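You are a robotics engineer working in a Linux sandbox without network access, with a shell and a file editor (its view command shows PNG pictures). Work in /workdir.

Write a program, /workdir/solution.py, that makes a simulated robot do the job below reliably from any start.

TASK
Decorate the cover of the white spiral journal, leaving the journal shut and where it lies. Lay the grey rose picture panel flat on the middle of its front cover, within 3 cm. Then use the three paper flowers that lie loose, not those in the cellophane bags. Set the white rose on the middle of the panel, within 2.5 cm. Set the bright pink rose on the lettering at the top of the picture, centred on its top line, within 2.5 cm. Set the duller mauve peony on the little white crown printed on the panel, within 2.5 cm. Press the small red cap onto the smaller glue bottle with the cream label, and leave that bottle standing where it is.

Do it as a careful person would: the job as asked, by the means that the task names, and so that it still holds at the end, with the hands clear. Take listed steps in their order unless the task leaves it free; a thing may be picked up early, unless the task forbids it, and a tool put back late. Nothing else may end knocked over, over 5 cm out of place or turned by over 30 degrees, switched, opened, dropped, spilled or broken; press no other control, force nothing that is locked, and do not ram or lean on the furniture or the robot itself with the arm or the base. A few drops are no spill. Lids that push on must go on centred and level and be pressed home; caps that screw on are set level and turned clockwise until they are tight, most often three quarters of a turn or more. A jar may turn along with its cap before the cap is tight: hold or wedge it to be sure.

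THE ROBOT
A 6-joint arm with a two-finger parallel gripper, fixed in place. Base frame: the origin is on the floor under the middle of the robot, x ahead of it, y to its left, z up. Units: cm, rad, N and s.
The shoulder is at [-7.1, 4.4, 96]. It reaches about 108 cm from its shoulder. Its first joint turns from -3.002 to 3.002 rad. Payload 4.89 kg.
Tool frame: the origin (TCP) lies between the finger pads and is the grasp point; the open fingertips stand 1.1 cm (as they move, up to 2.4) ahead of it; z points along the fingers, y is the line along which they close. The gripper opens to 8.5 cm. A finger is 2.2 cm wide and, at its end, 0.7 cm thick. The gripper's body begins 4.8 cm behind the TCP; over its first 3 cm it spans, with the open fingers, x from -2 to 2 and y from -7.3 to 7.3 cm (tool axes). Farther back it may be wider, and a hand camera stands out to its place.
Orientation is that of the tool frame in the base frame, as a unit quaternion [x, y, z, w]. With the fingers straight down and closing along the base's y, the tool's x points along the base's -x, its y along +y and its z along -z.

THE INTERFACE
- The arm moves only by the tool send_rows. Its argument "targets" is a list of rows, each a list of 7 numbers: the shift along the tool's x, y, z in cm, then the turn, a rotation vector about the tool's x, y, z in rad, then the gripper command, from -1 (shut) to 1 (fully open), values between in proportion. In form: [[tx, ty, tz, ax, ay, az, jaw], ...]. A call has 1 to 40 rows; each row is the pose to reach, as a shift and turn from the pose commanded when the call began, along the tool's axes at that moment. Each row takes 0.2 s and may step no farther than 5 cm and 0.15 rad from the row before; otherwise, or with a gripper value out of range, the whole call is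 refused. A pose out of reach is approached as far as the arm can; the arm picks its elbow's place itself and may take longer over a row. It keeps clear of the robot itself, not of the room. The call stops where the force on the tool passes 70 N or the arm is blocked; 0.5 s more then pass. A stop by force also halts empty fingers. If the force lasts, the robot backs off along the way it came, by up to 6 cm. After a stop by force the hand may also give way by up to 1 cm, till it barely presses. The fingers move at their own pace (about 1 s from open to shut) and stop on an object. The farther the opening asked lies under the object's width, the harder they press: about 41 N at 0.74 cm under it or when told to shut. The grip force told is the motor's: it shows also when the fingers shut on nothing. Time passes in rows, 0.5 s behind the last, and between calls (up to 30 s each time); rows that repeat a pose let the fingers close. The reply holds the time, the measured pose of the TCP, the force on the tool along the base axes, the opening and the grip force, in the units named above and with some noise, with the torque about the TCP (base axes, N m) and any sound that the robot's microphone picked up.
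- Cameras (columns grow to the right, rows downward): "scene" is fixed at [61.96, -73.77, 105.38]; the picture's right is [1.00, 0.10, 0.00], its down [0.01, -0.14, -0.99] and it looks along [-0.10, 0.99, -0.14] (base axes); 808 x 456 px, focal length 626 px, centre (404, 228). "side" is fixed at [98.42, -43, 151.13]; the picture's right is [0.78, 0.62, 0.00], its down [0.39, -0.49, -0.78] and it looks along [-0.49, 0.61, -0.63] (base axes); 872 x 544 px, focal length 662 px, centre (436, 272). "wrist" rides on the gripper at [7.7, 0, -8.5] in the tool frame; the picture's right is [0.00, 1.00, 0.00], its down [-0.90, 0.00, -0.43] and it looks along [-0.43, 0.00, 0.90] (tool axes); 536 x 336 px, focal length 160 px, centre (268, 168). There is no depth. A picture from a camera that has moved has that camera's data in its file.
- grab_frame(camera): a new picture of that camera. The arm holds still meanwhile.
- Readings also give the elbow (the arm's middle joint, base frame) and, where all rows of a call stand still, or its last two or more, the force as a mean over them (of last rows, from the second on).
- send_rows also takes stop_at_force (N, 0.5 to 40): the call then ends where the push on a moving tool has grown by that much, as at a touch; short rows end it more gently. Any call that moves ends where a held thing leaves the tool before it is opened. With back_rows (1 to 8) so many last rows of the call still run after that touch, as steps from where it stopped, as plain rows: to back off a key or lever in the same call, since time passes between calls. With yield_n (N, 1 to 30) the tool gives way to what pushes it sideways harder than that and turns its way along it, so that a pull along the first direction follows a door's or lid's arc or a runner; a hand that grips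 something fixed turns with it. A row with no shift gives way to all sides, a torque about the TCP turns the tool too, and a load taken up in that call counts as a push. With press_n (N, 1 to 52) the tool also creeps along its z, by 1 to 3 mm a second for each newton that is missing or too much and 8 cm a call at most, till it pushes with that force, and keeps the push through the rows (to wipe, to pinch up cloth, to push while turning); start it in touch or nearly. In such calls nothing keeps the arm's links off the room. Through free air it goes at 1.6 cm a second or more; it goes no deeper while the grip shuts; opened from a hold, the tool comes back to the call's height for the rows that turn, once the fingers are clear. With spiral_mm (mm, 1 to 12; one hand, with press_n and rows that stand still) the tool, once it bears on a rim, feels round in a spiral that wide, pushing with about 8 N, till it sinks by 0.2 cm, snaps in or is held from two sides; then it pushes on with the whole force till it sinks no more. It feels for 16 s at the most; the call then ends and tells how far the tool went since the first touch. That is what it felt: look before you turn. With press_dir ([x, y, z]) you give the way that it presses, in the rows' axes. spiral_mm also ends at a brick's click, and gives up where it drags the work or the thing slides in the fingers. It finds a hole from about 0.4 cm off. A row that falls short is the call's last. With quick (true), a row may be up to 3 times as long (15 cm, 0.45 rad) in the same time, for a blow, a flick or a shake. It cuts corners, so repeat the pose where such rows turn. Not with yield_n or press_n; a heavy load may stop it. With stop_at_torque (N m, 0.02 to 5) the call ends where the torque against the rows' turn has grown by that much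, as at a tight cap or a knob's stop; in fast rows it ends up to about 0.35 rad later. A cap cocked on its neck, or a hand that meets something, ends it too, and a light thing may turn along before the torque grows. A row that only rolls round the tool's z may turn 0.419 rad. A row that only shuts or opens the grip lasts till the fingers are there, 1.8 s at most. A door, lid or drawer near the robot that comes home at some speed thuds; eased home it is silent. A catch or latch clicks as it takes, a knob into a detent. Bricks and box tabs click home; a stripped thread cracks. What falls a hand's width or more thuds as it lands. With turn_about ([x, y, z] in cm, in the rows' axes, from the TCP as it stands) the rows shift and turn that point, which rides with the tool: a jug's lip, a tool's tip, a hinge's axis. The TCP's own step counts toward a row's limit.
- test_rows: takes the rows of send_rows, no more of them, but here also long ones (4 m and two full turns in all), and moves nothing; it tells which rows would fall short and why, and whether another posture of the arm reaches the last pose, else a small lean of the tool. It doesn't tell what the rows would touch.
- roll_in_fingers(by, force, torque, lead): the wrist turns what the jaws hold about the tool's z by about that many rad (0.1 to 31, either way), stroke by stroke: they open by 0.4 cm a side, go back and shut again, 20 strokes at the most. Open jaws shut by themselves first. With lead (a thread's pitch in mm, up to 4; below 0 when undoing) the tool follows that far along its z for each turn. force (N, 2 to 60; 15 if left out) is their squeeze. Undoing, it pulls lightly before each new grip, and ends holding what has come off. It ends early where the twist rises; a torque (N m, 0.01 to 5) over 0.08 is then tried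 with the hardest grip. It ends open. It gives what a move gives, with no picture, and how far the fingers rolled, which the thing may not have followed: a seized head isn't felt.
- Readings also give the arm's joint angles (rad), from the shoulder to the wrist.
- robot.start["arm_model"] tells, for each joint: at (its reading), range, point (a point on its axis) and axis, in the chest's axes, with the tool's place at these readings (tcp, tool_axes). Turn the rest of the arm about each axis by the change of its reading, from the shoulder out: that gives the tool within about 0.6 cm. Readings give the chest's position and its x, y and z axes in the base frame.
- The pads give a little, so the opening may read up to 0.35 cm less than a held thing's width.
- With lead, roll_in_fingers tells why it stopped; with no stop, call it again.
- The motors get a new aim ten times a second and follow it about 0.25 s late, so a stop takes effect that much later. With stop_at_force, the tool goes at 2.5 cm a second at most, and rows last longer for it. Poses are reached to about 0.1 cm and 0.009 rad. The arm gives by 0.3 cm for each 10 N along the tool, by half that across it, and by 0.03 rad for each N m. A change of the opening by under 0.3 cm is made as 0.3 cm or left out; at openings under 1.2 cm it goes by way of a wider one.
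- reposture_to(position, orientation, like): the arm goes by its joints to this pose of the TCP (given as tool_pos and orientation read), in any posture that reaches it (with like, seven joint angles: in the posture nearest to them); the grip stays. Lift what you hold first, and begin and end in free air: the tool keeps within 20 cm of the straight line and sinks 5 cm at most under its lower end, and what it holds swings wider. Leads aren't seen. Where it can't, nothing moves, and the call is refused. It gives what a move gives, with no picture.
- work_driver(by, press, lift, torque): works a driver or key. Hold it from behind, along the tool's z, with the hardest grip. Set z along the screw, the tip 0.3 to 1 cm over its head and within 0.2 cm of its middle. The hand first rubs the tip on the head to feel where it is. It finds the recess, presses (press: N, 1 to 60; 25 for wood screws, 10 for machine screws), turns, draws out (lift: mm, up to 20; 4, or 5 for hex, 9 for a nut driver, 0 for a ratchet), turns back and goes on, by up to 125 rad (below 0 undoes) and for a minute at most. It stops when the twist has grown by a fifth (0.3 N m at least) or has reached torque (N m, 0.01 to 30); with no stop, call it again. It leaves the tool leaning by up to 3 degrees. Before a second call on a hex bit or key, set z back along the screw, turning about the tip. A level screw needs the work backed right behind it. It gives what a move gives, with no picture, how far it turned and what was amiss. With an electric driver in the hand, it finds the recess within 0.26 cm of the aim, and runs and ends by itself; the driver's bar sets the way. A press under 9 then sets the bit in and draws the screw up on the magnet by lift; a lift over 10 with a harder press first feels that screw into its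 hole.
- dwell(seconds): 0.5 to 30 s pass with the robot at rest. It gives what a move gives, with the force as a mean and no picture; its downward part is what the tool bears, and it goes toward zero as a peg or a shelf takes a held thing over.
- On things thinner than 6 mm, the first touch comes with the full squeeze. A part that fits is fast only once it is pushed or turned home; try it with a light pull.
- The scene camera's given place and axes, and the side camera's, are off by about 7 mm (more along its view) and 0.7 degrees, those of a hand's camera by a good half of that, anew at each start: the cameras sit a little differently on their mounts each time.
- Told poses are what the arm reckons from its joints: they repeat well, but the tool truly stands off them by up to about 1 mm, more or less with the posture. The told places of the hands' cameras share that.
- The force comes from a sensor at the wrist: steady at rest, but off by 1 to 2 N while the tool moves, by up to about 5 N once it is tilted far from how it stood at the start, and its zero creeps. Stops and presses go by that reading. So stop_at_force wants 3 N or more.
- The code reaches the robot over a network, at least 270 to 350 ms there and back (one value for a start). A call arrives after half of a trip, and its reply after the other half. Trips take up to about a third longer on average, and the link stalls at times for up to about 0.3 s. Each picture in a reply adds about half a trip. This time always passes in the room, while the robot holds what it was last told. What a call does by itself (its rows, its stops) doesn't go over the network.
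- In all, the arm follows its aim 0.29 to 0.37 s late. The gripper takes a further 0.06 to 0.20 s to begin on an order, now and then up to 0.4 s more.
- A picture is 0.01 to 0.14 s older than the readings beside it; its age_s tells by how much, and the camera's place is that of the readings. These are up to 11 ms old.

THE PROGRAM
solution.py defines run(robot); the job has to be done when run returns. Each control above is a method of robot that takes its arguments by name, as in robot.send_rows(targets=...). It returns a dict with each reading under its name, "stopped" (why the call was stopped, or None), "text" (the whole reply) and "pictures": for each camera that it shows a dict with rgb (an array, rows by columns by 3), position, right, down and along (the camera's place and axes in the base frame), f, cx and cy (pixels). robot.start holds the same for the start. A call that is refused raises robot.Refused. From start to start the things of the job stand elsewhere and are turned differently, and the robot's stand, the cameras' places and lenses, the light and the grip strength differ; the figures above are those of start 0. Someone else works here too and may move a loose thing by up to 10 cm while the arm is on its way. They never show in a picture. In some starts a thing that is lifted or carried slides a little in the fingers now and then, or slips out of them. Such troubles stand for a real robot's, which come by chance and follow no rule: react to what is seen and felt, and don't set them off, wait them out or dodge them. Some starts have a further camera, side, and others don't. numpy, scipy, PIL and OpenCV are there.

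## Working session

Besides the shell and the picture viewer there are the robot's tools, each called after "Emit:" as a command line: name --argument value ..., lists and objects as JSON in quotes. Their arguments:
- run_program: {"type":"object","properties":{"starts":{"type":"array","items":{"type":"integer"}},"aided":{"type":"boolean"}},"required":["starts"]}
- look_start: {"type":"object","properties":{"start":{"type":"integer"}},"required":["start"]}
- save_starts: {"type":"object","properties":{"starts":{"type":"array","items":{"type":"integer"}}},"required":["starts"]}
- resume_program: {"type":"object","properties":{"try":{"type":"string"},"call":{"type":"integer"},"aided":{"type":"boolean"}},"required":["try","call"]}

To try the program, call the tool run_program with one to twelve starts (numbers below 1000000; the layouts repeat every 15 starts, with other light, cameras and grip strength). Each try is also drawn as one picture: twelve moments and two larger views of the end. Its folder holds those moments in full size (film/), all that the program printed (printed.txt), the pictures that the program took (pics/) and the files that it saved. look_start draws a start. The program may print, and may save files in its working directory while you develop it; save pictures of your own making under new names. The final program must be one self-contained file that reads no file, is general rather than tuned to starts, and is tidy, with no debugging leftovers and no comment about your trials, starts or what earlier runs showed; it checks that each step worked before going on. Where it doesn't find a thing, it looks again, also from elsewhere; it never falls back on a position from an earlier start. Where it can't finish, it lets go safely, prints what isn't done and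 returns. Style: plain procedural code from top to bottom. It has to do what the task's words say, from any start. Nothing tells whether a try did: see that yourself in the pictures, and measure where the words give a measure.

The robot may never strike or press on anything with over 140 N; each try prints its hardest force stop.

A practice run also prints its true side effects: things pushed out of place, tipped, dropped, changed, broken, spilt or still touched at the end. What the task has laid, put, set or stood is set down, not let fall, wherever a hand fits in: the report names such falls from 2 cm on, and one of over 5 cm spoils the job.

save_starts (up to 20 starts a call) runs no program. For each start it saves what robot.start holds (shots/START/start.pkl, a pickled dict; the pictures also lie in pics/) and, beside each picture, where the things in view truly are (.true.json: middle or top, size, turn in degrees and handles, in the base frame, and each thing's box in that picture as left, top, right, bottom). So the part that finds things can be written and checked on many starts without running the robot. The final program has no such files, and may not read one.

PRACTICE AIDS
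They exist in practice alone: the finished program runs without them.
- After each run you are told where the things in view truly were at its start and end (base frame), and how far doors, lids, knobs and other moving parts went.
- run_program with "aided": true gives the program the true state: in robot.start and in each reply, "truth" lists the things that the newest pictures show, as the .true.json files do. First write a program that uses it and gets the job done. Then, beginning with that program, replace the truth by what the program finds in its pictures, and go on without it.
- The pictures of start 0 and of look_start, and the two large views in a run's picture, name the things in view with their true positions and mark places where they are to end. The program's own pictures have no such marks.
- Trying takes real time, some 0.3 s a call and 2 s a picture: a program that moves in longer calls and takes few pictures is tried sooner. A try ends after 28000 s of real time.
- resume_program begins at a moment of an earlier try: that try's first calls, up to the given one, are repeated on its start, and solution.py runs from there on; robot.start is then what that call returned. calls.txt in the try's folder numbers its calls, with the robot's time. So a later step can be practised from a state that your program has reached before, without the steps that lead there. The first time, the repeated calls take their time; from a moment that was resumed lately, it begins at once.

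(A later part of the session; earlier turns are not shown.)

```bash
cd /workdir; cat dev/parts/3_camera.py dev/parts/4_find.py
```

```text
# ---------------------------------------------------------------- camera

def look():
    """A new wrist picture, with the camera's place as the robot tells it and a mask of the fingers."""
    picture = S['robot'].grab_frame(camera='wrist')['pictures']['wrist']
    rgb = np.ascontiguousarray(picture['rgb'], np.uint8)
    axes = Rotation.from_matrix(np.transpose([picture[k] for k in ('right', 'down', 'along')])).as_matrix()
    rows, columns = np.indices(rgb.shape[:2])
    down, aside = (rows - picture['cy']) / picture['f'], abs(columns - picture['cx']) / picture['f']
    gap = S['width'] / 25 - 0.06
    free = (down < 0.07) | ((aside < gap) & (down < 0.55)) | (aside > gap + 0.12 + 1.5 * down)
    return mounted(dict(rgb=rgb, free=np.uint8(free), f=picture['f'], centre=np.array([picture['cx'], picture['cy']]),
                        told_eye=np.array(picture['position'], float), told_axes=axes))


def mounted(view):
    """Correct the camera's place by the measured error of its mount."""
    view['eye'] = view['told_eye'] + view['told_axes'] @ S['mount'][:3]
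    view['axes'] = view['told_axes'] @ Rotation.from_rotvec(S['mount'][3:]).as_matrix()
    return view


def between_fingers(view):
    """The view with its lower part let in, for things that the dark fingers can't be taken for."""
    return dict(view, free=np.ones_like(view['free']))


def sample(view, points, image=None):
    """The picture's values at an array of points in space, and which of them are in sight."""
    d = (points - view['eye']) @ view['axes']
    uv = view['centre'] - 0.5 + view['f'] * d[..., :2] / np.maximum(d[..., 2:], 1e-3)
    uv = np.float32(np.clip(uv, -9999, 9999))
    return (cv2.remap(view['rgb'] if image is None else image, uv, None, cv2.INTER_LINEAR),
            cv2.remap(view['free'], uv, None, cv2.INTER_NEAREST) > 0)


def plane(middle, half, z, res, yaw=0.0):
    """A level grid of points; sampled, it gives the picture as seen from straight above."""
    gx, gy = (np.arange(-round(h / res), round(h / res) + 1) * res for h in np.broadcast_to(half, 2))
    xy = np.asarray(middle)[:2] + turned(np.stack(np.meshgrid(gx, gy, indexing='ij'), -1), yaw)
    return np.dstack([xy, np.full(xy.shape[:2], z)])


def blurred(image, sigma):
    return cv2.GaussianBlur(np.float32(image), (0, 0), sigma)


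def paleness(rgb):
    """High on white, grey and pink things; low on wood, orange card and the black mat."""
    red, blue = np.float32(rgb[..., 0]), np.float32(rgb[..., 2])
    return np.maximum(blue - 0.6 * np.maximum(red - 1.3 * blue, 0), 0)


def rough_table_height(views):
    """The height at which the views, laid on a level plane, agree best."""
    def agreement(z):
        shots = [sample(v, plane([60, 25], 35, z, 0.5)) for v in views]
        pairs = [(a[sa & sb], b[sa & sb]) for i, (a, sa) in enumerate(shots) for b, sb in shots[:i]]
        return np.corrcoef(*(np.concatenate(side).ravel() for side in zip(*pairs)))[0, 1]
    return max(np.arange(55.0, 90.0), key=agreement)


def table_features(view):
    """Spots on the table top: their places, rays in the camera's axes and descriptors."""
    grid = plane(view['eye'], 33, S['table'], 0.12)
    image, seen = sample(view, grid)
    grey = np.uint8(np.sqrt(image.mean(2) * 255))[::-1, ::-1]
    mask = cv2.erode(np.uint8(seen), np.ones((13, 13)))[::-1, ::-1]
    sift = cv2.SIFT_create(2500, contrastThreshold=0.015, enable_precise_upscale=True)
    spots, descriptors = sift.detectAndCompute(np.ascontiguousarray(grey), np.ascontiguousarray(mask))
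    points = grid[-1, -1] - 0.12 * np.array([(s.pt[1], s.pt[0], 0) for s in spots])
    return points, (points - view['eye']) @ view['axes'], descriptors


def pair_features(views):
    """Spots seen in two views, as rows of both view numbers and both rays."""
    features = [table_features(v) for v in views]
    pairs = []
    for i, (points_i, rays_i, looks_i) in enumerate(features):
        for j, (points_j, rays_j, looks_j) in enumerate(features[:i]):
            near = np.uint8(np.linalg.norm(points_i[:, None] - points_j, axis=2) < 4)
            for best in cv2.BFMatcher().knnMatch(looks_i, looks_j, k=2, mask=near):
                if len(best) == 2 and best[0].distance < min(220, 0.7 * best[1].distance):
                    pairs.append((i, j, *rays_i[best[0].queryIdx], *rays_j[best[0].trainIdx]))
    if len(pairs) < 40:
        raise Trouble('the table shows too little to calibrate the camera')
    return np.array(pairs)


def calibrate(felt_height=None):
    """Find the mount error and table height for which paired rays meet on the table."""
    eyes, axes = (np.array([v[key] for v in S['survey']]) for key in ('told_eye', 'told_axes'))
    pairs = S['pairs']

    def hits(x, which, rays):
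        eye = eyes[which] + axes[which] @ x[:3]
        rays = np.einsum('nij,nj->ni', axes[which], Rotation.from_rotvec(x[3:6]).apply(rays))
        return eye[:, :2] + rays[:, :2] * ((x[6] - eye[:, 2]) / rays[:, 2])[:, None]

    def gaps(x):
        x = x if felt_height is None else np.append(x[:6], felt_height + 0.05)
        return (hits(x, pairs[:, 0].astype(int), pairs[:, 2:5]) - hits(x, pairs[:, 1].astype(int), pairs[:, 5:])).ravel()

    x = np.append(S['mount'], S['table'])
    for scale in (0.5, 0.15, 0.07):
        x = optimize.least_squares(gaps, x, loss='cauchy', f_scale=scale, x_scale=[1, 1, 1, .02, .02, .02, 1]).x
    S['mount'], S['table'] = x[:6], x[6] - 0.05 if felt_height is None else felt_height
    dev('cal', len(pairs), np.round(x[:3], 2), np.round(np.degrees(x[3:6]), 2), round(S['table'], 2), round(np.median(abs(gaps(x))), 3))  # DEV
    for view in S['survey']:
        mounted(view)


# ---------------------------------------------------------------- finding flat things

def panel_drawing(x, y):
    """The panel's colours at x cm up and y cm left of its middle."""
    def box(x0, x1, y0, y1):
        return (x >= x0) & (x <= x1) & (y >= y0) & (y <= y1)

    def discs(*circles):
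        return np.any([np.hypot(x - cx, y - cy) < r for cx, cy, r in circles], 0)

    colours = np.full(x.shape + (3,), 90, np.float32)
    colours[x > -6.1] = 205
    colours[box(-5.5, 6.2, -4.8, 4.75)] = 90
    colours[box(-5.3, 6.05, -4.6, 4.55)] = 205
    colours[box(-4.9, 5.6, -4.15, 4.15)] = (185, 155, 155)
    colours[box(-4.3, 5.0, -3.5, 3.5)] = (104, 102, 116)
    colours[box(3.1, 4.9, -2.8, 2.7)] = (145, 142, 152)
    colours[box(-3.4, -2.8, -3.1, -1.8)] = 180
    colours[discs((1.4, -2.3, 0.75), (-1.3, -1.0, 0.65), (0.4, 2.6, 0.6), (1.9, 1.9, 0.5))] = (130, 145, 100)
    colours[discs((0.5, 0.15, 1.85), (-0.8, -2.4, 0.95), (2.1, -0.8, 0.45), (-0.4, 2.25, 0.4))] = (225, 182, 175)
    return colours


def cover_drawing(x, y):
    return np.float32((abs(x) < 10) & (abs(y) < 7.5))[..., None]


def correlation(image, seen, template, share):
    """Normalised correlation, over places where at least this share of the template is in sight."""
    def slide(a, b):
        return cv2.matchTemplate(np.float32(a), np.float32(b), cv2.TM_CCORR)
    ones = np.ones(template.shape[:2])
    image = (image - image[seen].mean(0)) * seen[..., None]
    template = template - template.mean((0, 1))
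    n = np.maximum(slide(seen, ones), 1)
    ii, tt, it = slide((image ** 2).sum(2), ones), slide(seen, (template ** 2).sum(2)), slide(image, template)
    for k in range(image.shape[2]):
        i, t = slide(image[..., k], ones), slide(seen, template[..., k])
        ii, tt, it = ii - i * i / n, tt - t * t / n, it - i * t / n
    return (n > share * ones.size) * it / np.sqrt(np.maximum(ii, 25 * n) * np.maximum(tt, 1e-3 * n))


def match_drawing(view, image, drawing, half, z, middle, reach, yaws, share):
    """Score, middle and yaw of the best fit of a drawing that lies at height z."""
    def template(res):
        fine = plane([0, 0], np.round(np.divide(half, res)) * res, 0, res / 4)
        return np.atleast_3d(blurred(drawing(fine[..., 0], fine[..., 1]), 1.0 / res))[::4, ::4]

    def shot(grid, res):
        values, seen = sample(view, grid, image)
        return np.atleast_3d(blurred(values, 0.2 / res)), seen

    coarse, fine, best = template(0.35), template(0.15), (0.0, middle[0], middle[1], 0.0)
    for yaw in yaws:
        grid = plane(middle, np.add(half, reach), z, 0.35, yaw)
        values, seen = shot(grid, 0.35)
        if seen.any():
            score = correlation(values, seen, coarse, share)
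            i, j = np.unravel_index(score.argmax(), score.shape)
            best = max(best, (score[i, j], *grid[i + coarse.shape[0] // 2, j + coarse.shape[1] // 2, :2], yaw))
    if best[0] < 0.3:
        return 0.0, np.array(best[1:3]), best[3]

    def misfit(q):
        values, seen = shot(plane(q, half, z, 0.15, q[2] / 6), 0.15)
        return -correlation(values, seen, fine, share - 0.03)[0, 0] if seen.any() else 0.0

    start = np.array([best[1], best[2], 6 * best[3]])
    fit = optimize.minimize(misfit, start, method='Nelder-Mead', options=dict(
        initial_simplex=start + 0.3 * np.eye(4, 3), xatol=0.02, fatol=1e-3))
    return -fit.fun, fit.x[:2], wrapped(fit.x[2] / 6)


def find_panel(views, z, near=None, reach=28, share=0.9, yaws=np.radians(np.arange(-180, 180, 10)), least=0.62):
    """The panel's middle and the direction of its top, or None."""
    fits = [match_drawing(v, v['rgb'], panel_drawing, (6.4, 5.0), z, v['eye'] if near is None else near, reach,
                          yaws, share) for v in views]
    score, xy, yaw = max(fits, key=lambda fit: fit[0])
    dev(' panel %.2f' % score, xy.round(2), round(np.degrees(yaw), 1))  # DEV
    return dict(xy=xy, yaw=yaw, z=z) if score > least else None


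def find_cover(views):
    """The middle of the white cover and the direction of its long side, or None."""
    z = S['table'] + COVER_HEIGHT
    fits = [match_drawing(v, np.clip(paleness(v['rgb']), 50, 140), cover_drawing, (12.6, 10.1), z, v['eye'], 28,
                          np.radians(np.arange(-90, 90, 7.5)), 0.99) for v in views]
    score, xy, yaw = max(fits, key=lambda fit: fit[0])
    dev(' cover', [round(float(f[0]), 2) for f in fits], xy.round(2), round(np.degrees(yaw), 1))  # DEV
    return dict(xy=xy, yaw=wrapped(2 * yaw) / 2, z=z) if score > 0.67 else None


def find_table_edge(views, near):
    """The x of the table's front edge: a long step in colour at the same place in several views."""
    grid = plane([near[0] - 22, near[1] - 12], (22, 28), S['table'], 0.1)
    steps = []
    for view in views:
        image, seen = sample(view, grid)
        image = blurred(np.log(image[..., 2] + 15.0), 1.2)
        seen = cv2.erode(np.uint8(seen), np.ones((9, 9))) & (grid[..., 0] < view['eye'][0] + 1)
        both = (seen[4:] & seen[:-4]) > 0
        step = np.where(both, abs(image[4:] - image[:-4]), np.nan)
        steps.append([np.nanpercentile(row, 40) if ok.mean() > 0.6 else np.nan for row, ok in zip(step, both)])
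    steps = -np.sort(-np.nan_to_num(steps), axis=0)
    dev(' edge %.2f %.2f' % (grid[2:-2, 0, 0][steps[1].argmax()], steps[1].max()), np.sort(steps[1])[[-8, -12]].round(2))  # DEV
    return grid[2:-2, 0, 0][steps[1].argmax()] if steps[1].max() > 0.1 else None


# ---------------------------------------------------------------- finding flowers

def fit_circle(points):
    x = np.linalg.lstsq(np.c_[2 * points, np.ones(len(points))], (points ** 2).sum(1), rcond=None)[0]
    return x[:2], np.sqrt(max(x[2] + x[:2] @ x[:2], 0))


def head_outline(view, centre):
    """The circle that fits the rim of the pale patch at this place, or None."""
    res, rays, radii = 0.1, unit(np.arange(32) * np.pi / 16).T, np.arange(0.6, 2.5, 0.05)
    grid = plane(centre, 4, S['table'] + 0.9, res)
    image, seen = sample(view, grid)
    pale = blurred(paleness(image), 2.2)

    def on_rings(values, rings=(0.3, 0.6, 0.9)):
        xy = centre + rays[:, None] * np.asarray(rings)[:, None] - grid[0, 0, :2]
        return ndimage.map_coordinates(np.float32(values), np.moveaxis(xy / res, -1, 0), order=1, mode='nearest')

    for tolerance in (0.45, 0.3, 0.3, 0.25):
        inner, outer = np.median(on_rings(pale)), np.percentile(on_rings(pale, [2.3]), 35)
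        outside = on_rings(pale, radii) < (inner + outer) / 2
        rim = radii[np.argmax(outside & np.roll(outside, -6, 1), 1)]
        good = outside[:, -10:].any(1) & (rim > 0.9) & (rim < 2.2)
        points = centre + rays * rim[:, None]
        for _ in range(2):
            if good.sum() < 9:
                return None
            centre, radius = fit_circle(points[good])
            good = abs(np.linalg.norm(points - centre, axis=1) - radius) < tolerance
    if not 1.0 < radius < 2.05 or inner < 1.3 * outer + 8:
        return None
    red, green, blue = (on_rings(image[..., k]).mean() + 1 for k in range(3))
    ground = cv2.erode(blurred(paleness(image), 1), np.ones((5, 5)))
    return dict(xy=centre, radius=radius, roundness=good.mean() * on_rings(seen, [2.0]).min(),
                tint=(red + blue) / (2 * green), pale=blue > max(70, 0.95 * green),
                veil=np.median(on_rings(ground, [radius + 0.6])) / blue)


def flower_heads(view, reach=26):
    """Pale discs of a flower's size with bare ground round them; bagged flowers have a pale veil instead."""
    grid = plane(view['eye'], reach, S['table'] + 0.9, 0.2)
    image, seen = sample(view, grid)
    pale = np.log(paleness(image) + 30)
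    blobs = blurred(pale, 3) - blurred(pale, 8)
    peaks = (blobs == cv2.dilate(blobs, np.ones((5, 5)))) & (blobs > 0.08) & seen
    heads = []
    for head in filter(None, (head_outline(view, seed) for seed in grid[peaks][:, :2])):
        misfits = {name: ((head['tint'] - f['tint']) / 0.035) ** 2 + ((head['radius'] - f['radius']) / 0.1) ** 2
                   for name, f in FLOWERS.items()}
        clear = head['radius'] > 1.25 and head['roundness'] > 0.6 and head['pale'] and head['veil'] < 0.52
        if clear and min(misfits.values()) < 16:
            heads.append(dict(head, name=min(misfits, key=misfits.get), quality=head['roundness'] - head['veil']))
    return heads


def head_near(view, xy):
    """Whether a close view still shows a flower at this place."""
    head = head_outline(between_fingers(view), xy)
    dev('   head', head and ((head['xy'] - xy).round(2), *(round(float(head[k]), 2) for k in ('radius', 'roundness', 'tint'))))  # DEV
    return head is not None and head['roundness'] > 0.3 and distance(head['xy'], xy) < 0.9


def on_cover(xy, margin=0.0):
    cover = S['cover']
    return bool(np.all(abs(turned(xy - cover['xy'], -cover['yaw'])) < np.add((10, 7.5), margin)))


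def lies_loose(xy):
    """Whether a flower seen here is on the table, and not the cover's print or the bottle from above."""
    return xy[0] > S['edge'] and not on_cover(xy) and (S['bottle'] is None or distance(xy, S['bottle']) > 6)


def find_flower(views, name):
    """Where most views show this flower lying loose on the table, or None."""
    sightings = [[h for h in flower_heads(v) if h['name'] == name and lies_loose(h['xy'])] for v in views]
    groups = []
    for head in sum(sightings, []):
        near = [[h for h in heads if distance(h['xy'], head['xy']) < 1] for heads in sightings]
        groups.append([heads[0] for heads in near if heads])
    best = max(groups, key=lambda group: sum(h['quality'] for h in group), default=[])
    dev(' ', name, [(h['xy'].round(1).tolist(), round(float(h['quality']), 2)) for h in best], 'of', len(groups))  # DEV
    return np.median([h['xy'] for h in best], 0) if len(best) > 1 else None


def find_change(before, after, expected):
    """The middle of a flower-sized spot that differs between two like views of the cover, or None."""
    def shade_and_hue(image):
        red, green, blue = np.moveaxis(blurred(np.minimum(image, brightest - np.maximum(gain, 0)), 2.5), 2, 0)
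        return np.dstack([(red + green + blue) / 0.6, (red - green) / 0.07, (blue - green) / 0.09])

    grid = plane(S['cover']['xy'], (9.7, 7.2), S['cover']['z'] + 0.8, 0.1, S['cover']['yaw'])
    (old, seen), (new, _) = sample(before, grid), sample(after, grid)
    old, new, brightest = np.log(np.float32(old) + 20), np.log(np.float32(new) + 20), np.log(272)
    gain = np.median((new - old)[seen & (np.maximum(old, new).max(2) < brightest - 0.08)], 0)
    old, new, slack = shade_and_hue(old), shade_and_hue(new - gain), np.ones((3, 3))
    change = np.maximum(new - cv2.dilate(old, slack), 0) + np.maximum(cv2.erode(old, slack) - new, 0)
    change = np.clip(np.linalg.norm(change, axis=2) - 0.15, 0, 0.6) / 0.6 * seen
    change = ndimage.gaussian_filter(change, 11, mode='constant')
    spots = grid[(change == cv2.dilate(change, np.ones((25, 25)))) & (change > 0.25)][:, :2]
    dev(' change %.2f' % change.max(), spots.round(1).tolist(), 'far %.2f' % np.where(np.linalg.norm(grid[..., :2] - expected, axis=2) > 4, change, 0).max())  # DEV
    return min(spots, key=lambda spot: distance(spot, expected), default=None)


# ---------------------------------------------------------------- finding the cap and the bottle

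def red_spots(view, z):
    """Rays to the small red spots in a view; their size is judged as if they stood at height z."""
    red, green, blue = np.moveaxis(blurred(view['rgb'], 0.7), 2, 0)
    redness = (red - 2 * green + blue) / (red + green + blue + 30)
    labels, _ = ndimage.label(redness > 0.17)
    spots = []
    for k, box in enumerate(ndimage.find_objects(labels), 1):
        v, u = np.add(np.nonzero(labels[box] == k), [[box[0].start], [box[1].start]])
        rays = np.c_[(np.c_[u, v] + 0.5 - view['centre']) / view['f'], np.ones(len(u))] @ view['axes'].T
        if len(u) < 5 or redness[v, u].max() < 0.28 or not view['free'][v, u].all() or rays[:, 2].max() > -0.2:
            continue
        points = rays * ((z - view['eye'][2]) / rays[:, 2])[:, None]
        middle = np.average(points, 0, redness[v, u] - 0.15)
        sight = middle / np.linalg.norm(middle)
        spread = np.cov((points - np.outer(points @ sight, sight)).T)
        width, length = 4 * np.sqrt(abs(np.linalg.eigvalsh(spread)[1:]))
        if 0.7 < width < 1.9 and length < 4.4:
            spots.append(dict(eye=view['eye'], sight=sight, p=view['eye'] + middle, length=length,
                              wide_end=wide_end(points[:, :2])))
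    return spots


def wide_end(points):
    """A vector along a tapered patch of points toward its wide end; the clearer the taper, the longer it is."""
    points = points - points.mean(0)
    along, across = np.linalg.svd(points, full_matrices=False)[2]
    return along * np.mean((points @ along) * (points @ across) ** 2)


def crossing(eyes, sights):
    """The point nearest to some lines, and by how much they miss it."""
    across = [np.eye(len(s)) - np.outer(s, s) for s in sights]
    p = np.linalg.lstsq(np.vstack(across), np.concatenate([a @ e for a, e in zip(across, eyes)]), rcond=None)[0]
    return p, max(np.linalg.norm(a @ (p - e)) for a, e in zip(across, eyes))


def find_cap(views, z):
    """The small red thing within reach that most views show near height z, or None.

    From steeply above it looks long only if it lies on its side; its heading then points to its open end.
    """
    spots = [s for v in views for s in red_spots(v, z) if s['p'][0] > S['edge'] and distance(s['p'], ARM_AXIS) < 90]
    groups = [[t for t in spots if distance(s['p'], t['p']) < 1.5] for s in spots]
    dev('  cap', [(s['p'][:2].round(1).tolist(), round(float(s['length']), 1), (s['wide_end'] * 100).round(1).tolist()) for s in spots][:8])  # DEV
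    for group in sorted(groups, key=lambda group: sum(s['sight'][2] for s in group)):
        length, taper = (np.mean([s[key] for s in group], 0) for key in ('length', 'wide_end'))
        if len(group) > 1 and (length < 3 or np.linalg.norm(taper) > 0.012):
            p = crossing([s['eye'] for s in group], [s['sight'] for s in group])[0]
            return dict(xy=p[:2], z=p[2], lying=length > 2.55, heading=direction([0, 0], taper))
    return None


def bottle_likeness(view, grid):
    """How well a pale outline of the small bottle's width and height stands on each point of the grid."""
    pale = blurred(np.sqrt(paleness(view['rgb']) / 255 + 0.05), 0.8)
    away = (grid - view['eye']) * [1, 1, 0]
    away /= np.linalg.norm(away, axis=2, keepdims=True) + 1e-6
    left = np.cross(UP, away)
    seen = np.ones(grid.shape[:2], bool)

    def at(height, behind=0.0, beside=0.0):
        values, in_sight = sample(view, grid + height * UP + behind * away + beside * left, pale)
        seen[~in_sight] = False
        return values

    steps = [at(h, 0, 1.1 * side) - at(h, 0, 2.4 * side) for h in (3, 4.5, 6) for side in (-1, 1)]
    steps += [at(8.5) - at(8.5, 1.2, 2.1), at(8.5) - at(8.5, 1.2, -2.1), at(8.5) - at(NOZZLE_HEIGHT, 2.4),
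              at(1.5) - at(0, -2.6)]
    return (np.mean(steps, 0) + np.min(steps, 0)) / 2 * seen, seen


def find_bottle(views, middle=(60, 15), reach=(45, 60), res=0.4, least=0.12):
    """Where the small bottle stands, to within a centimetre, or None."""
    grid = plane(middle, reach, S['table'], res)
    likeness, seen = np.sum([bottle_likeness(v, grid) for v in views], 0)
    score = likeness / (seen + 0.7) * (grid[..., 0] > S['edge'])
    i, j = np.unravel_index(score.argmax(), score.shape)
    dev('  bottle %.2f' % score[i, j], grid[i, j, :2].round(1), seen[i, j], 'next %.2f' % np.where(np.linalg.norm(grid - grid[i, j], axis=2) > 4, score, 0).max())  # DEV
    return grid[i, j, :2] if score[i, j] > least else None


def bottle_bearing(view, near):
    """The direction from the camera in which the bottle's outline is its own mirror image."""
    edges = np.sqrt(ndimage.gaussian_gradient_magnitude(np.sqrt(paleness(view['rgb']) + 10), 0.8))
    span = distance(view['eye'], near)

    def symmetry(angle):
        middle = view['eye'][:2] + (span - 0.8) * unit(angle)
        strip = sample(view, plane(middle, (3.0, 2.2), S['table'] + 8.5, 0.08, angle), edges)[0]
        return np.corrcoef(strip.ravel(), strip[:, ::-1].ravel())[0, 1]

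    angles = direction(view['eye'], near) + np.arange(-1.0, 1.0, 0.02) / span
    return max(angles, key=symmetry)
```

```bash
cd /workdir; cat dev/parts/5_steps.py dev/parts/9_dev.py
```

```text
# ---------------------------------------------------------------- searching

def survey(shift=(0, 0, 0)):
    """Pictures of the whole table."""
    views = []
    rise(100)
    for *p, heading, tilt in SURVEY:
        fly(np.add(p, shift, dtype=float), np.radians(heading), np.radians(tilt))
        views.append(look())
    return views


def views_round(xy):
    """Two pictures, turned against each other, of the table round a place."""
    views = []
    for turn in (-0.8, 0.8):
        p = at_height(xy, S['table'] + 25)
        p[:2] -= max(distance(p, ARM_AXIS) - 88, 0) * unit(outward(p))
        travel(p, outward(p) + turn)
        views.append(look())
    return views


def search(what, find, near=None):
    """Look for a thing: in the survey or round its last place, then anew over the whole table."""
    found = find(S['survey'] if near is None else views_round(near))
    for shift in ((0, 0, 0), (4, -6, -3)):
        if found is None:
            found = find(survey(shift))
    if found is None:
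        raise Trouble('%s is nowhere to be seen' % what)
    return found


def study_table():
    """Calibrate the camera and find the things that stay where they are."""
    grip(FULL_OPEN)
    S['survey'] = survey()
    S['table'] = rough_table_height(S['survey'])
    S['pairs'] = pair_features(S['survey'])
    calibrate()
    S['cover'] = search('the white journal', find_cover)
    S['cover'] = find_cover([view_cover()]) or S['cover']
    S['edge'] = search("the table's edge", lambda views: find_table_edge(views, (50, 50)))
    S['bottle'] = find_bottle(S['survey'])


def view_cover():
    """A picture from straight above the journal, always from the same place."""
    cover = S['cover']
    heading = cover['yaw'] - np.copysign(1.7, wrapped(outward(cover['xy']) - cover['yaw']))
    p = at_height(cover['xy'] + 5.5 * unit(heading), cover['z'] + 16)
    grip(FULL_OPEN)
    travel(p, heading)
    move(p, hand_at(p, heading), within=0.1)
    return look()


# ---------------------------------------------------------------- the panel

def slide_panel(panel, goal, goal_yaw, ahead=0.0, longest=LONG_SLIDE):
    """Press two fingertips down so far ahead of the panel's middle and draw it toward a pose.

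    It turns only while it slides. Tells where it should be now.
    """
    length = min(distance(panel['xy'], goal), longest)
    goal = panel['xy'] + length * unit(direction(panel['xy'], goal))
    turn = np.clip(wrapped(goal_yaw - panel['yaw']) / 0.7, -0.07 * length, 0.07 * length)
    spot = panel['xy'] + [ahead, 0]
    heading = (outward(spot) if distance(spot, ARM_AXIS) > 85 else 0) - turn / 2
    R = hand_at(at_height(np.maximum(spot, goal), panel['z']), heading)
    touch = at_height(spot - 2.3 * R[:2, 2], panel['z'] + finger_drop(R, 4))
    grip(4)
    travel(touch + 7 * UP, heading)
    move(touch + 2.4 * UP, R)
    if not touch_down(3.7):
        raise Trouble('the fingers did not meet the panel')
    dev(' touch', S['p'], 'expected', touch.round(2), truth('panel'))  # DEV
    top = S['p'][2] - finger_drop(R, 4)
    if panel['xy'][0] <= S['edge'] + BARE_STRIP:  # if it has been moved, it could be drawn off the table
        now = find_panel([look()], top, panel['xy'], 2, 0.35, panel['yaw'] + np.array([-0.15, 0, 0.15]), 0.4)
        if now is None or distance(now['xy'], panel['xy']) > 1.5:
            move(S['p'] + 3 * UP)
            return panel['xy']
    if not S['height_felt']:
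        S['height_felt'] = True
        calibrate(top - PANEL_THICKNESS)
        S['cover']['z'] = S['table'] + COVER_HEIGHT
    stroke(S['p'], press_n=4)
    end = goal + turned(S['p'][:2] - panel['xy'], turn)
    stroke(at_height(end, S['p'][2]), about('z', turn) @ S['R'], max(length / 28, 0.2), 0.06,
           press_n=4, press_dir=(-S['R'][2]).tolist())
    dev(' slid', goal.round(1), round(turn, 2), S['p'], S['reply']['contact_force'], S['reply']['stopped'], truth('panel'), truth('card'))  # DEV
    move(S['p'] + 3 * UP)
    return goal


def panel_from_above(near):
    """Look at the panel on the table from close by; search if it isn't there."""
    z = S['table'] + PANEL_THICKNESS
    travel(at_height(near + [6, 0], z + 19), 0)
    return find_panel([look()], z, near, 12) or search('the panel', lambda views: find_panel(views, z), near)


def clear_lane():
    """The y of a lane from the table's front to the journal that passes left of the bottle."""
    return max(S['cover']['xy'][1] + 4, -np.inf if S['bottle'] is None else S['bottle'][1] + 13)


def bring_panel_to_edge(near):
    """Slide the panel until its lower end juts out over the table's edge."""
    for _ in range(24):
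        panel = panel_from_above(near)
        (x, y), askew = panel['xy'], abs(panel['yaw'])
        S['last_seen']['panel'] = panel['xy']
        goal = np.array([S['edge'] + PANEL_HALF_LENGTH - OVERHANG, np.clip(y, *PINCH_LANE)])
        way = distance(panel['xy'], goal)
        if abs(goal[0] - x) < 0.6 and abs(goal[1] - y) < 1.5 and askew < 0.2:
            return panel
        if x > S['edge'] + BARE_STRIP:  # off the bare table, short strokes keep the fingers on the panel
            near = slide_panel(panel, [S['edge'] + 18, max(y, clear_lane())], 0, 1, SHORT_SLIDE)
        elif askew > 0.17 + 0.02 * way:  # a detour gives it room to turn
            near = slide_panel(panel, [S['edge'] + 11, PINCH_LANE[0] + (2 if y < PINCH_LANE[0] - 5 else -12)], 0)
        else:
            near = slide_panel(panel, goal, 0, 3 if way < LONG_SLIDE + 2 else 0)
    raise Trouble("the panel would not come to the table's edge")


def carry_panel(panel):
    """Pinch the jutting end, carry the panel to the cover and let it slide off the lower finger."""
    cover, R, slope = S['cover'], level_hand(PINCH_HEADING), np.radians(25)
    middle, axis = at_height(panel['xy'], S['table'] + 0.15), at_height(unit(panel['yaw']), 0)
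    pinch = middle + axis * (S['edge'] - 1.3 - middle[0]) / axis[0] - 2.4 * R[:, 2]
    retreat = -7 * R[:, 2]
    grip(3)
    change_posture(level=True)
    move(pinch + retreat + 20 * UP, R)
    move(pinch + retreat, R)
    move(pinch, R, step=2, within=0.15)
    grip(0)
    take('panel', 3, retreat)
    move(pinch + UP, R, step=1)
    goal, lane, high = cover_goal() + 0.7 * unit(cover['yaw']), clear_lane(), cover['z'] + 5.5
    route = [(middle + [3, 0, 0], S['table'] + 6, panel['yaw'], 2),
             ((S['edge'] + 22, lane), S['table'] + 6.5, -0.5, 3),
             ((goal[0] - 15, lane), high, -0.5, 3),
             (goal - [6, 0], high, cover['yaw'], 3),
             (goal, high, cover['yaw'], 3),
             (goal, cover['z'] + 0.2 + PANEL_HALF_LENGTH * np.sin(slope), cover['yaw'], 1)]
    for xy, z, yaw, step in route:
        tilt = about('z', yaw) @ about('y', slope) @ about('z', -panel['yaw'])
        move(at_height(xy, z) - tilt @ (middle - pinch), tilt @ R, step, 0.08, 0.3)
        check_hold()
    for opening in range(1, 8):
        release(opening)
    touch_down(3)
    move(S['p'] + 0.3 * UP)
    move(S['p'] - 6 * at_height(unit(cover['yaw']), 0), step=0.5)
    change_posture(level=False)


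def cover_goal():
    """The middle of the cover's face, which lies a little away from the spiral."""
    return S['cover']['xy'] + turned([0, -0.5], S['cover']['yaw'])


def panel_on_cover():
    """The panel if it lies on the cover, or leans on it with its top well over the front edge; else None."""
    view, cover = view_cover(), S['cover']
    S['cover_view'] = view
    panel = (find_panel([view], cover['z'] + PANEL_THICKNESS, cover['xy'], 9, 0.6)
             or find_panel([view], cover['z'] - 0.7, cover['xy'] - [12, 0], 5, 0.6, least=0.55))
    return panel if panel and on_cover(panel['xy'], (4.3, 0)) else None


def centre_panel(panel):
    """Slide the panel on the cover until it lies straight on the middle."""
    goal, yaw = cover_goal(), S['cover']['yaw']
    for k in range(10):
        if panel is None:
            raise Trouble('the panel is not on the cover')
        if not on_cover(panel['xy'], -1.5):
            slide_panel(panel, goal, yaw, 5, SHORT_SLIDE)
        elif k < 6 and abs(wrapped(panel['yaw'] - yaw)) > 0.2:
            slide_panel(panel, goal + [np.copysign(3.5, goal[0] - panel['xy'][0]), 0], yaw, 0, SHORT_SLIDE)
        elif distance(panel['xy'], goal) > 1.5:
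            slide_panel(panel, goal, yaw, 0, SHORT_SLIDE)
        else:
            return panel
        panel = panel_on_cover()
    raise Trouble('the panel lies off the middle of the cover')


def lay_panel():
    """Lay the panel on the middle of the cover."""
    panel = panel_on_cover() if 'panel' in S['taken'] else None
    if panel is None:
        z = S['table'] + PANEL_THICKNESS
        near = search('the panel', lambda views: find_panel(views, z), S['last_seen'].get('panel'))['xy']
        carry_panel(bring_panel_to_edge(near))
        panel = panel_on_cover()
    S['panel'] = centre_panel(panel)


# ---------------------------------------------------------------- the flowers

def clutter_in_view(view, grid):
    """How much each point of the grid stands out from the bare ground round the flower in its middle."""
    pale, middle = blurred(paleness(sample(view, grid)[0]), 1), len(grid) // 2
    solid = cv2.morphologyEx(pale, cv2.MORPH_OPEN, np.ones((7, 7)))
    bare = np.percentile(solid, 25) + 20
    head = np.median(pale[middle - 7:middle + 8, middle - 7:middle + 8])
    return np.clip((solid - bare) / max(0.6 * head - bare, 10), 0, 1)


def free_heading(xy, radius, clutter_at):
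    """The heading at which the open fingers come down clear of the flower's neighbours."""
    clutter = blurred(clutter_at(plane(xy, 5, S['table'] + 0.7, 0.1)), 2)
    tips = plane([0, radius + 1.2], (1.4, 0.8), 0, 0.2)[..., :2].reshape(-1, 2)

    def cost(turn):
        cells = np.round(turned(np.vstack([tips, -tips]), outward(xy) + turn) / 0.1).astype(int) + 50
        return clutter[cells[:, 0], cells[:, 1]].mean() + 0.03 * abs(turn)

    return outward(xy) + min(np.radians(np.arange(-90, 91, 3)), key=cost)


def close_gently(width):
    """Close the fingers step by step until the petals just push back, and ease off if they push hard."""
    for _ in range(10):
        grip(width)
        force = squeeze()
        dev('   close %.2f %.1f' % (width, force), S['reply']['gripper_width'])  # DEV
        if 0.8 < force < 2.5 or width < 1.9:
            return
        if force > 0.8:
            grip(width + 0.7)
        width += 0.15 if force > 0.8 else -GRIP_STEP


def grip_flower(name, xy, floor, heading, still_there):
    """Lower the fingers round a flower and close them until the petals just push back."""
    radius = FLOWERS[name]['radius']
    R = hand_at(at_height(xy, floor + 7), heading)
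    p = at_height(xy - 1.8 * R[:2, 2], floor + 0.35 + finger_drop(R, 1.6 * radius))
    move(p + 8 * UP, R)
    for height in (2.2, 0):
        move(p + height * UP, R, step=2, within=0.15)
        if not still_there():
            raise Trouble('the %s is not between the fingers' % name)
    dev(' grasp', name, S['p'], round(np.degrees(heading)), S['reply']['contact_force'], truth(name))  # DEV
    close_gently(2 * radius - 0.15)
    take(name, 2 * radius + 0.8, 3 * UP)
    S['held'].update(foot=S['R'].T @ (at_height(xy, floor) - S['p']), upright=S['R'][2], heading=heading)


def pick_from_table(name):
    radius, floor = FLOWERS[name]['radius'], S['table'] + MAT_HEIGHT
    xy = S['last_seen'][name] = search('the ' + name, lambda views: find_flower(views, name), S['last_seen'].get(name))
    grip(2 * radius + 1.5)
    travel(at_height(xy + 4 * unit(outward(xy)), floor + 15), outward(xy))
    view = look()
    if not head_near(view, xy):
        raise Trouble('the %s is no longer where it was seen' % name)
    heading = free_heading(xy, radius, lambda grid: clutter_in_view(view, grid))
    grip_flower(name, xy, floor, heading, lambda: head_near(look(), xy))


def pick_from_cover(name, xy):
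    """Take up a flower that came to lie on the wrong spot."""
    radius, floor = FLOWERS[name]['radius'], S['panel']['z']

    def neighbours(grid):
        near = [np.linalg.norm(grid[..., :2] - other, axis=2) < 1.9 for other in S['placed']]
        return np.any([np.zeros(grid.shape[:2]), *near], 0)

    heading = free_heading(xy, radius, neighbours)
    grip(2 * radius + 1.9)
    travel(at_height(xy, floor + 11), heading)
    grip_flower(name, xy, floor, heading, lambda: True)


def set_flower(name, goal):
    """Carry the flower low over the table and open the fingers just above the panel."""
    held, top = S['held'], S['panel']['z']
    play = 0.5 if distance(goal, ARM_AXIS) < 90 else 0
    heading = outward(goal) + np.clip(wrapped(held['heading'] - outward(goal)), -play, play)
    R = hand_at(at_height(goal, top + 5), heading)
    lean = np.linalg.norm((R @ held['upright'])[:2])
    p = at_height(goal, top + 0.35 + FLOWERS[name]['radius'] * lean) - R @ held['foot']
    p[2] = max(p[2], top + 0.3 + finger_drop(R, S['width']))
    for target, turn, step in ((at_height(S['p'], top + 5.2), S['R'], 2), (p + 2.4 * UP, R, 3), (p, R, 1)):
        move(target, turn, step, within=0.2)
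        look()  # DEV
        check_hold()
    release(held['opening'])
    move(S['p'] + 3 * UP, step=1.5)


def place_flower(name):
    """Set one flower on its place on the panel."""
    goal = S['panel']['xy'] + turned(FLOWERS[name]['place'], S['panel']['yaw'])
    spot = None
    for _ in range(3):
        if name in S['taken']:
            view = view_cover()
            spot = find_change(S['cover_view'], view, goal)
            dev(' goal', goal.round(2), truth(name))  # DEV
            if spot is not None and distance(spot, goal) < FLOWERS[name]['slack']:
                S['cover_view'] = view
                S['placed'].append(spot)
                return
        if spot is None:
            pick_from_table(name)
        else:
            pick_from_cover(name, spot)
        set_flower(name, goal)
    raise Trouble('the %s has not been seen on its place' % name)


# ---------------------------------------------------------------- the cap

def two_views(xy, height, heading):
    """Two pictures from above a place, the second one at this heading."""
    views = []
    for turn in (np.copysign(1.4, wrapped(outward(xy) - heading)), 0):
        travel(at_height(xy, S['table'] + height), heading + turn)
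        views.append(look())
    return views


def heading_for_cap(xy, bottle):
    """A heading that keeps the camera on the side away from the bottle."""
    heading = direction(xy, bottle) if distance(xy, bottle) < 16 else outward(xy)
    return outward(xy) + np.clip(wrapped(heading - outward(xy)), -WRIST_ROLL, WRIST_ROLL)


def cap_from_above(bottle):
    """Find the cap on the table and look at it from close by."""
    z = S['table'] + 0.9
    xy = S['last_seen']['cap'] = search('the red cap', lambda views: find_cap(views, z), S['last_seen'].get('cap'))['xy']
    grip(4)
    cap = find_cap(two_views(xy, 15.5, heading_for_cap(xy, bottle)), z)
    dev(' cap at', cap, truth('cap'))  # DEV
    if cap is None or distance(cap['xy'], xy) > 2:
        raise Trouble('the cap is no longer where it was seen')
    return cap


def check_cap_between_fingers(xy):
    spots = red_spots(between_fingers(look()), S['table'] + 0.9)
    dev('   spots', [(s['p'].round(2).tolist(), round(float(s['length']), 2)) for s in spots])  # DEV
    if not any(distance(s['p'], xy) < 0.7 for s in spots):
        raise Trouble('the cap is not between the fingers')


def rearrange_cap(cap, bottle):
    """Bring a cap that has fallen over, or into a tight spot, low over the table to a bare place.

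    If there is room to grip it with the camera over its closed end, swinging the hand over stands it up.
    """
    def awkward(h):
        return abs(wrapped(h - outward(xy))) > WRIST_ROLL or distance(xy - 12 * unit(h), ARM_AXIS) < 26

    xy, heading, tilt = cap['xy'], cap['heading'], np.radians(28)
    upend = cap['lying'] and distance(xy, bottle) > 16 and not awkward(heading)
    if not upend:
        heading = min(heading + np.arange(4) * np.pi / 2,
                      key=lambda h: (awkward(h), abs(wrapped(h - direction(xy, bottle)))))
    R, skew = hand(heading, tilt), heading - cap['heading']
    p = at_height(xy + 0.5 * cap['lying'] * np.cos(skew) * unit(heading), S['table']) - R @ FINGER_CORNER
    travel(at_height(p, S['table'] + 15.5), heading, tilt)
    move(p + 3 * UP, R, step=2, within=0.1)
    check_cap_between_fingers(xy)
    touch_down(3.3)
    move(S['p'] + 0.2 * UP)
    grip(1.8)
    grip(0.8)
    take('cap', 4, -4 * R[:, 2])
    y = bottle[1] + np.copysign(max(abs(xy[1] - bottle[1]), 18), xy[1] - bottle[1])
    place = np.array([max(S['edge'] + 16, ARM_AXIS[0] + np.sqrt(max(40 ** 2 - y ** 2, 0))), y, S['p'][2] + 0.7])
    heading = outward(place) + np.clip(wrapped(skew - outward(place)), -WRIST_ROLL, WRIST_ROLL)
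    move(S['p'] + 0.7 * UP)
    move(np.array([max(S['p'][0], place[0] - 4), *place[1:]]), step=1.5)
    fly(place, heading, tilt, step=1.5)
    check_hold()
    move(place, hand(heading, tilt - upend * CAP_LYING_TILT))
    check_hold()
    touch_down(2.2)
    dev(' set', S['p'], S['reply']['contact_force'], finger_drop(S['R'], 1.3), truth('cap'))  # DEV
    move(S['p'] + 0.15 * UP)
    for opening in (1.5, 4):
        release(opening)
        dev(' open', truth('cap'))  # DEV
    move(S['p'] - 5 * S['R'][:, 2], step=1.5)
    dev(' left', truth('cap'))  # DEV


def pick_cap(bottle):
    """Take the standing cap by its top."""
    cap = cap_from_above(bottle)
    for _ in range(3):
        if cap['lying'] or distance(cap['xy'], bottle) < 5 or distance(cap['xy'], ARM_AXIS) < 30:
            rearrange_cap(cap, bottle)
            cap = cap_from_above(bottle)
    if cap['lying']:
        raise Trouble('the cap lies on its side')
    for height in (3.5, 0):
        p = at_height(cap['xy'], S['table'] + CAP_HEIGHT + height)
        move(p, hand(heading_for_cap(cap['xy'], bottle)), step=2, within=0.08)
        check_cap_between_fingers(cap['xy'])
    grip(1.7)
    grip(0)
    take('cap', 4, 4 * UP)
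    look()  # DEV


def measure_bottle(xy):
    """The bottle's axis, from three pictures taken round it."""
    for _ in range(3):
        views = []
        for turn in (-1.3, 1.3, 0):
            travel(at_height(xy, S['table'] + NOZZLE_HEIGHT + 7.5), outward(xy) + turn)
            views.append(between_fingers(look()))
        near = find_bottle(views, xy, 14, 0.2)
        if near is None:
            break
        if distance(near, xy) < 1.5:
            near, miss = crossing([v['eye'][:2] for v in views], [unit(bottle_bearing(v, near)) for v in views])
            dev(' bottle axis', near.round(2), round(miss, 3), truth('bottle'))  # DEV
            if miss < 0.15:
                S['last_seen']['bottle'] = near
                return near
        xy = S['last_seen']['bottle'] = near
    raise Trouble('the bottle is no longer where it was seen')


def lower_cap(axis):
    """Lower the cap over the nozzle; tell whether it went on."""
    move(at_height(axis, S['table'] + NOZZLE_HEIGHT + CAP_HEIGHT + 1.5), hand(outward(axis)), step=1.5, within=0.06)
    check_hold()
    if find_bottle([between_fingers(look())], axis, 0.8, 0.1, 0.06) is None:
        return False
    touched = touch_down(S['p'][2] - S['table'] - CAPPED_HEIGHT + 1, 4)
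    dev(' cap touch', S['p'], S['reply']['contact_force'], 'snap' in S['reply']['text'], truth('cap'))  # DEV
    return touched and S['p'][2] < S['table'] + CAPPED_HEIGHT + 1.3


def press_until_snap(forces):
    for force in forces:
        reply = stroke(S['p'], press_n=force)
        dev(' cap press', S['p'], reply['contact_force'], reply['gripper_width'], 'snap' in reply['text'])  # DEV
        if 'snap' in reply['text']:
            return True
    return False


def push_cap_on(bottle):
    """Put the held cap on the nozzle and press it home, if need be with the shut fingertips."""
    for k in range(3):
        rise(S['table'] + NOZZLE_HEIGHT + (7.5 if k else CAP_HEIGHT + 1.5), step=2)
        check_hold()
        if k:
            bottle = measure_bottle(bottle)
        if lower_cap(bottle):
            break
    else:
        raise Trouble('the cap would not go over the nozzle')
    snapped = 'snap' in S['reply']['text']
    snapped |= press_until_snap([10] if snapped else [10, 18])
    release(3)
    move(S['p'] + 4 * UP, step=2)
    if not snapped:
        grip(0)
        touch_down(3, 4)
        press_until_snap([20, 32, 45])
        move(S['p'] + 2 * UP)
    return bottle


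def cap_sits_on(bottle):
    z = S['table'] + CAPPED_HEIGHT - 1.8
    grip(FULL_OPEN)
    cap = find_cap(two_views(bottle, CAPPED_HEIGHT + 11, outward(bottle)), z)
    dev(' capped', cap, truth('cap'), truth('bottle'))  # DEV
    return cap is not None and distance(cap['xy'], bottle) < 1 and abs(cap['z'] - z) < 1.2


def cap_bottle():
    """Press the red cap onto the small bottle."""
    bottle = S['last_seen']['bottle'] = search('the small glue bottle', find_bottle, S['last_seen'].get('bottle'))
    if 'cap' in S['taken'] and cap_sits_on(bottle):
        return
    grip(4)
    bottle = measure_bottle(bottle)
    pick_cap(bottle)
    if not cap_sits_on(push_cap_on(bottle)):
        raise Trouble('the cap is not on the bottle')


# ---------------------------------------------------------------- the job

def let_go():
    """Put back what is still in the fingers and bring the hand into free air."""
    held, S['held'] = S['held'], None
    if held and holding():
        rise(S['table'] + (NOZZLE_HEIGHT + 7.5 if held['name'] == 'cap' else 9))
        move(at_height(held['p'], S['p'][2]), held['R'], step=3)
        move(held['p'] + 0.1 * UP, held['R'], step=1)
        S['last_seen'][held['name']] = held['p'][:2]
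    if held and distance(S['p'], held['p']) < 3:
        grip(held['opening'])
        move(S['p'] + held['retreat'], step=2)
    change_posture(level=False)


def attempt(step, *arguments):
    """Try a step a few times; tell whether it worked."""
    for _ in range(7):
        try:
            let_go()
            step(*arguments)
            return True
        except (Trouble, S['robot'].Refused) as trouble:
            print('Trouble: %s' % trouble)
            dev('TROUBLE', trouble)  # DEV
    return False


def withdraw():
    rise(S['table'] + 25)


def run(robot):
    S.clear()
    S.update(robot=robot, width=FULL_OPEN, level=False, held=None, mount=np.zeros(6), height_felt=False,
             last_seen={}, taken=set(), placed=[])
    note(robot.start)
    done = {}
    if attempt(study_table):
        done['panel'] = attempt(lay_panel)
        for name in FLOWERS:
            done[name] = done['panel'] and attempt(place_flower, name)
        done['cap'] = attempt(cap_bottle)
        attempt(withdraw)
    missing = [name for name in ('panel', *FLOWERS, 'cap') if not done.get(name)]
    print('Not done: ' + ', '.join(missing) if missing else 'All done.')


def dev(*a):  # DEV
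    with open('dev.txt', 'a') as f: print('%5.0f' % S['reply']['t'], *a, file=f)  # DEV


def truth(name):  # DEV
    if 'truth' not in S['robot'].start: return ''  # DEV
    key = {'panel': 'rose picture', 'white rose': 'full-blown white', 'pink rose': 'full-blown pink', 'mauve peony': 'paper peony', 'cap': 'red nozzle', 'bottle': 'paper glue', 'card': 'card sheet'}[name]  # DEV
    for t in S['robot'].grab_frame(camera='wrist')['truth']:  # DEV
        if t['name'].startswith(key): return 'TRUE %s yaw %s tilt %s foot %s' % (t['centre'], t.get('yaw'), t.get('tilt'), t.get('foot_top_z', [0])[0])  # DEV
```

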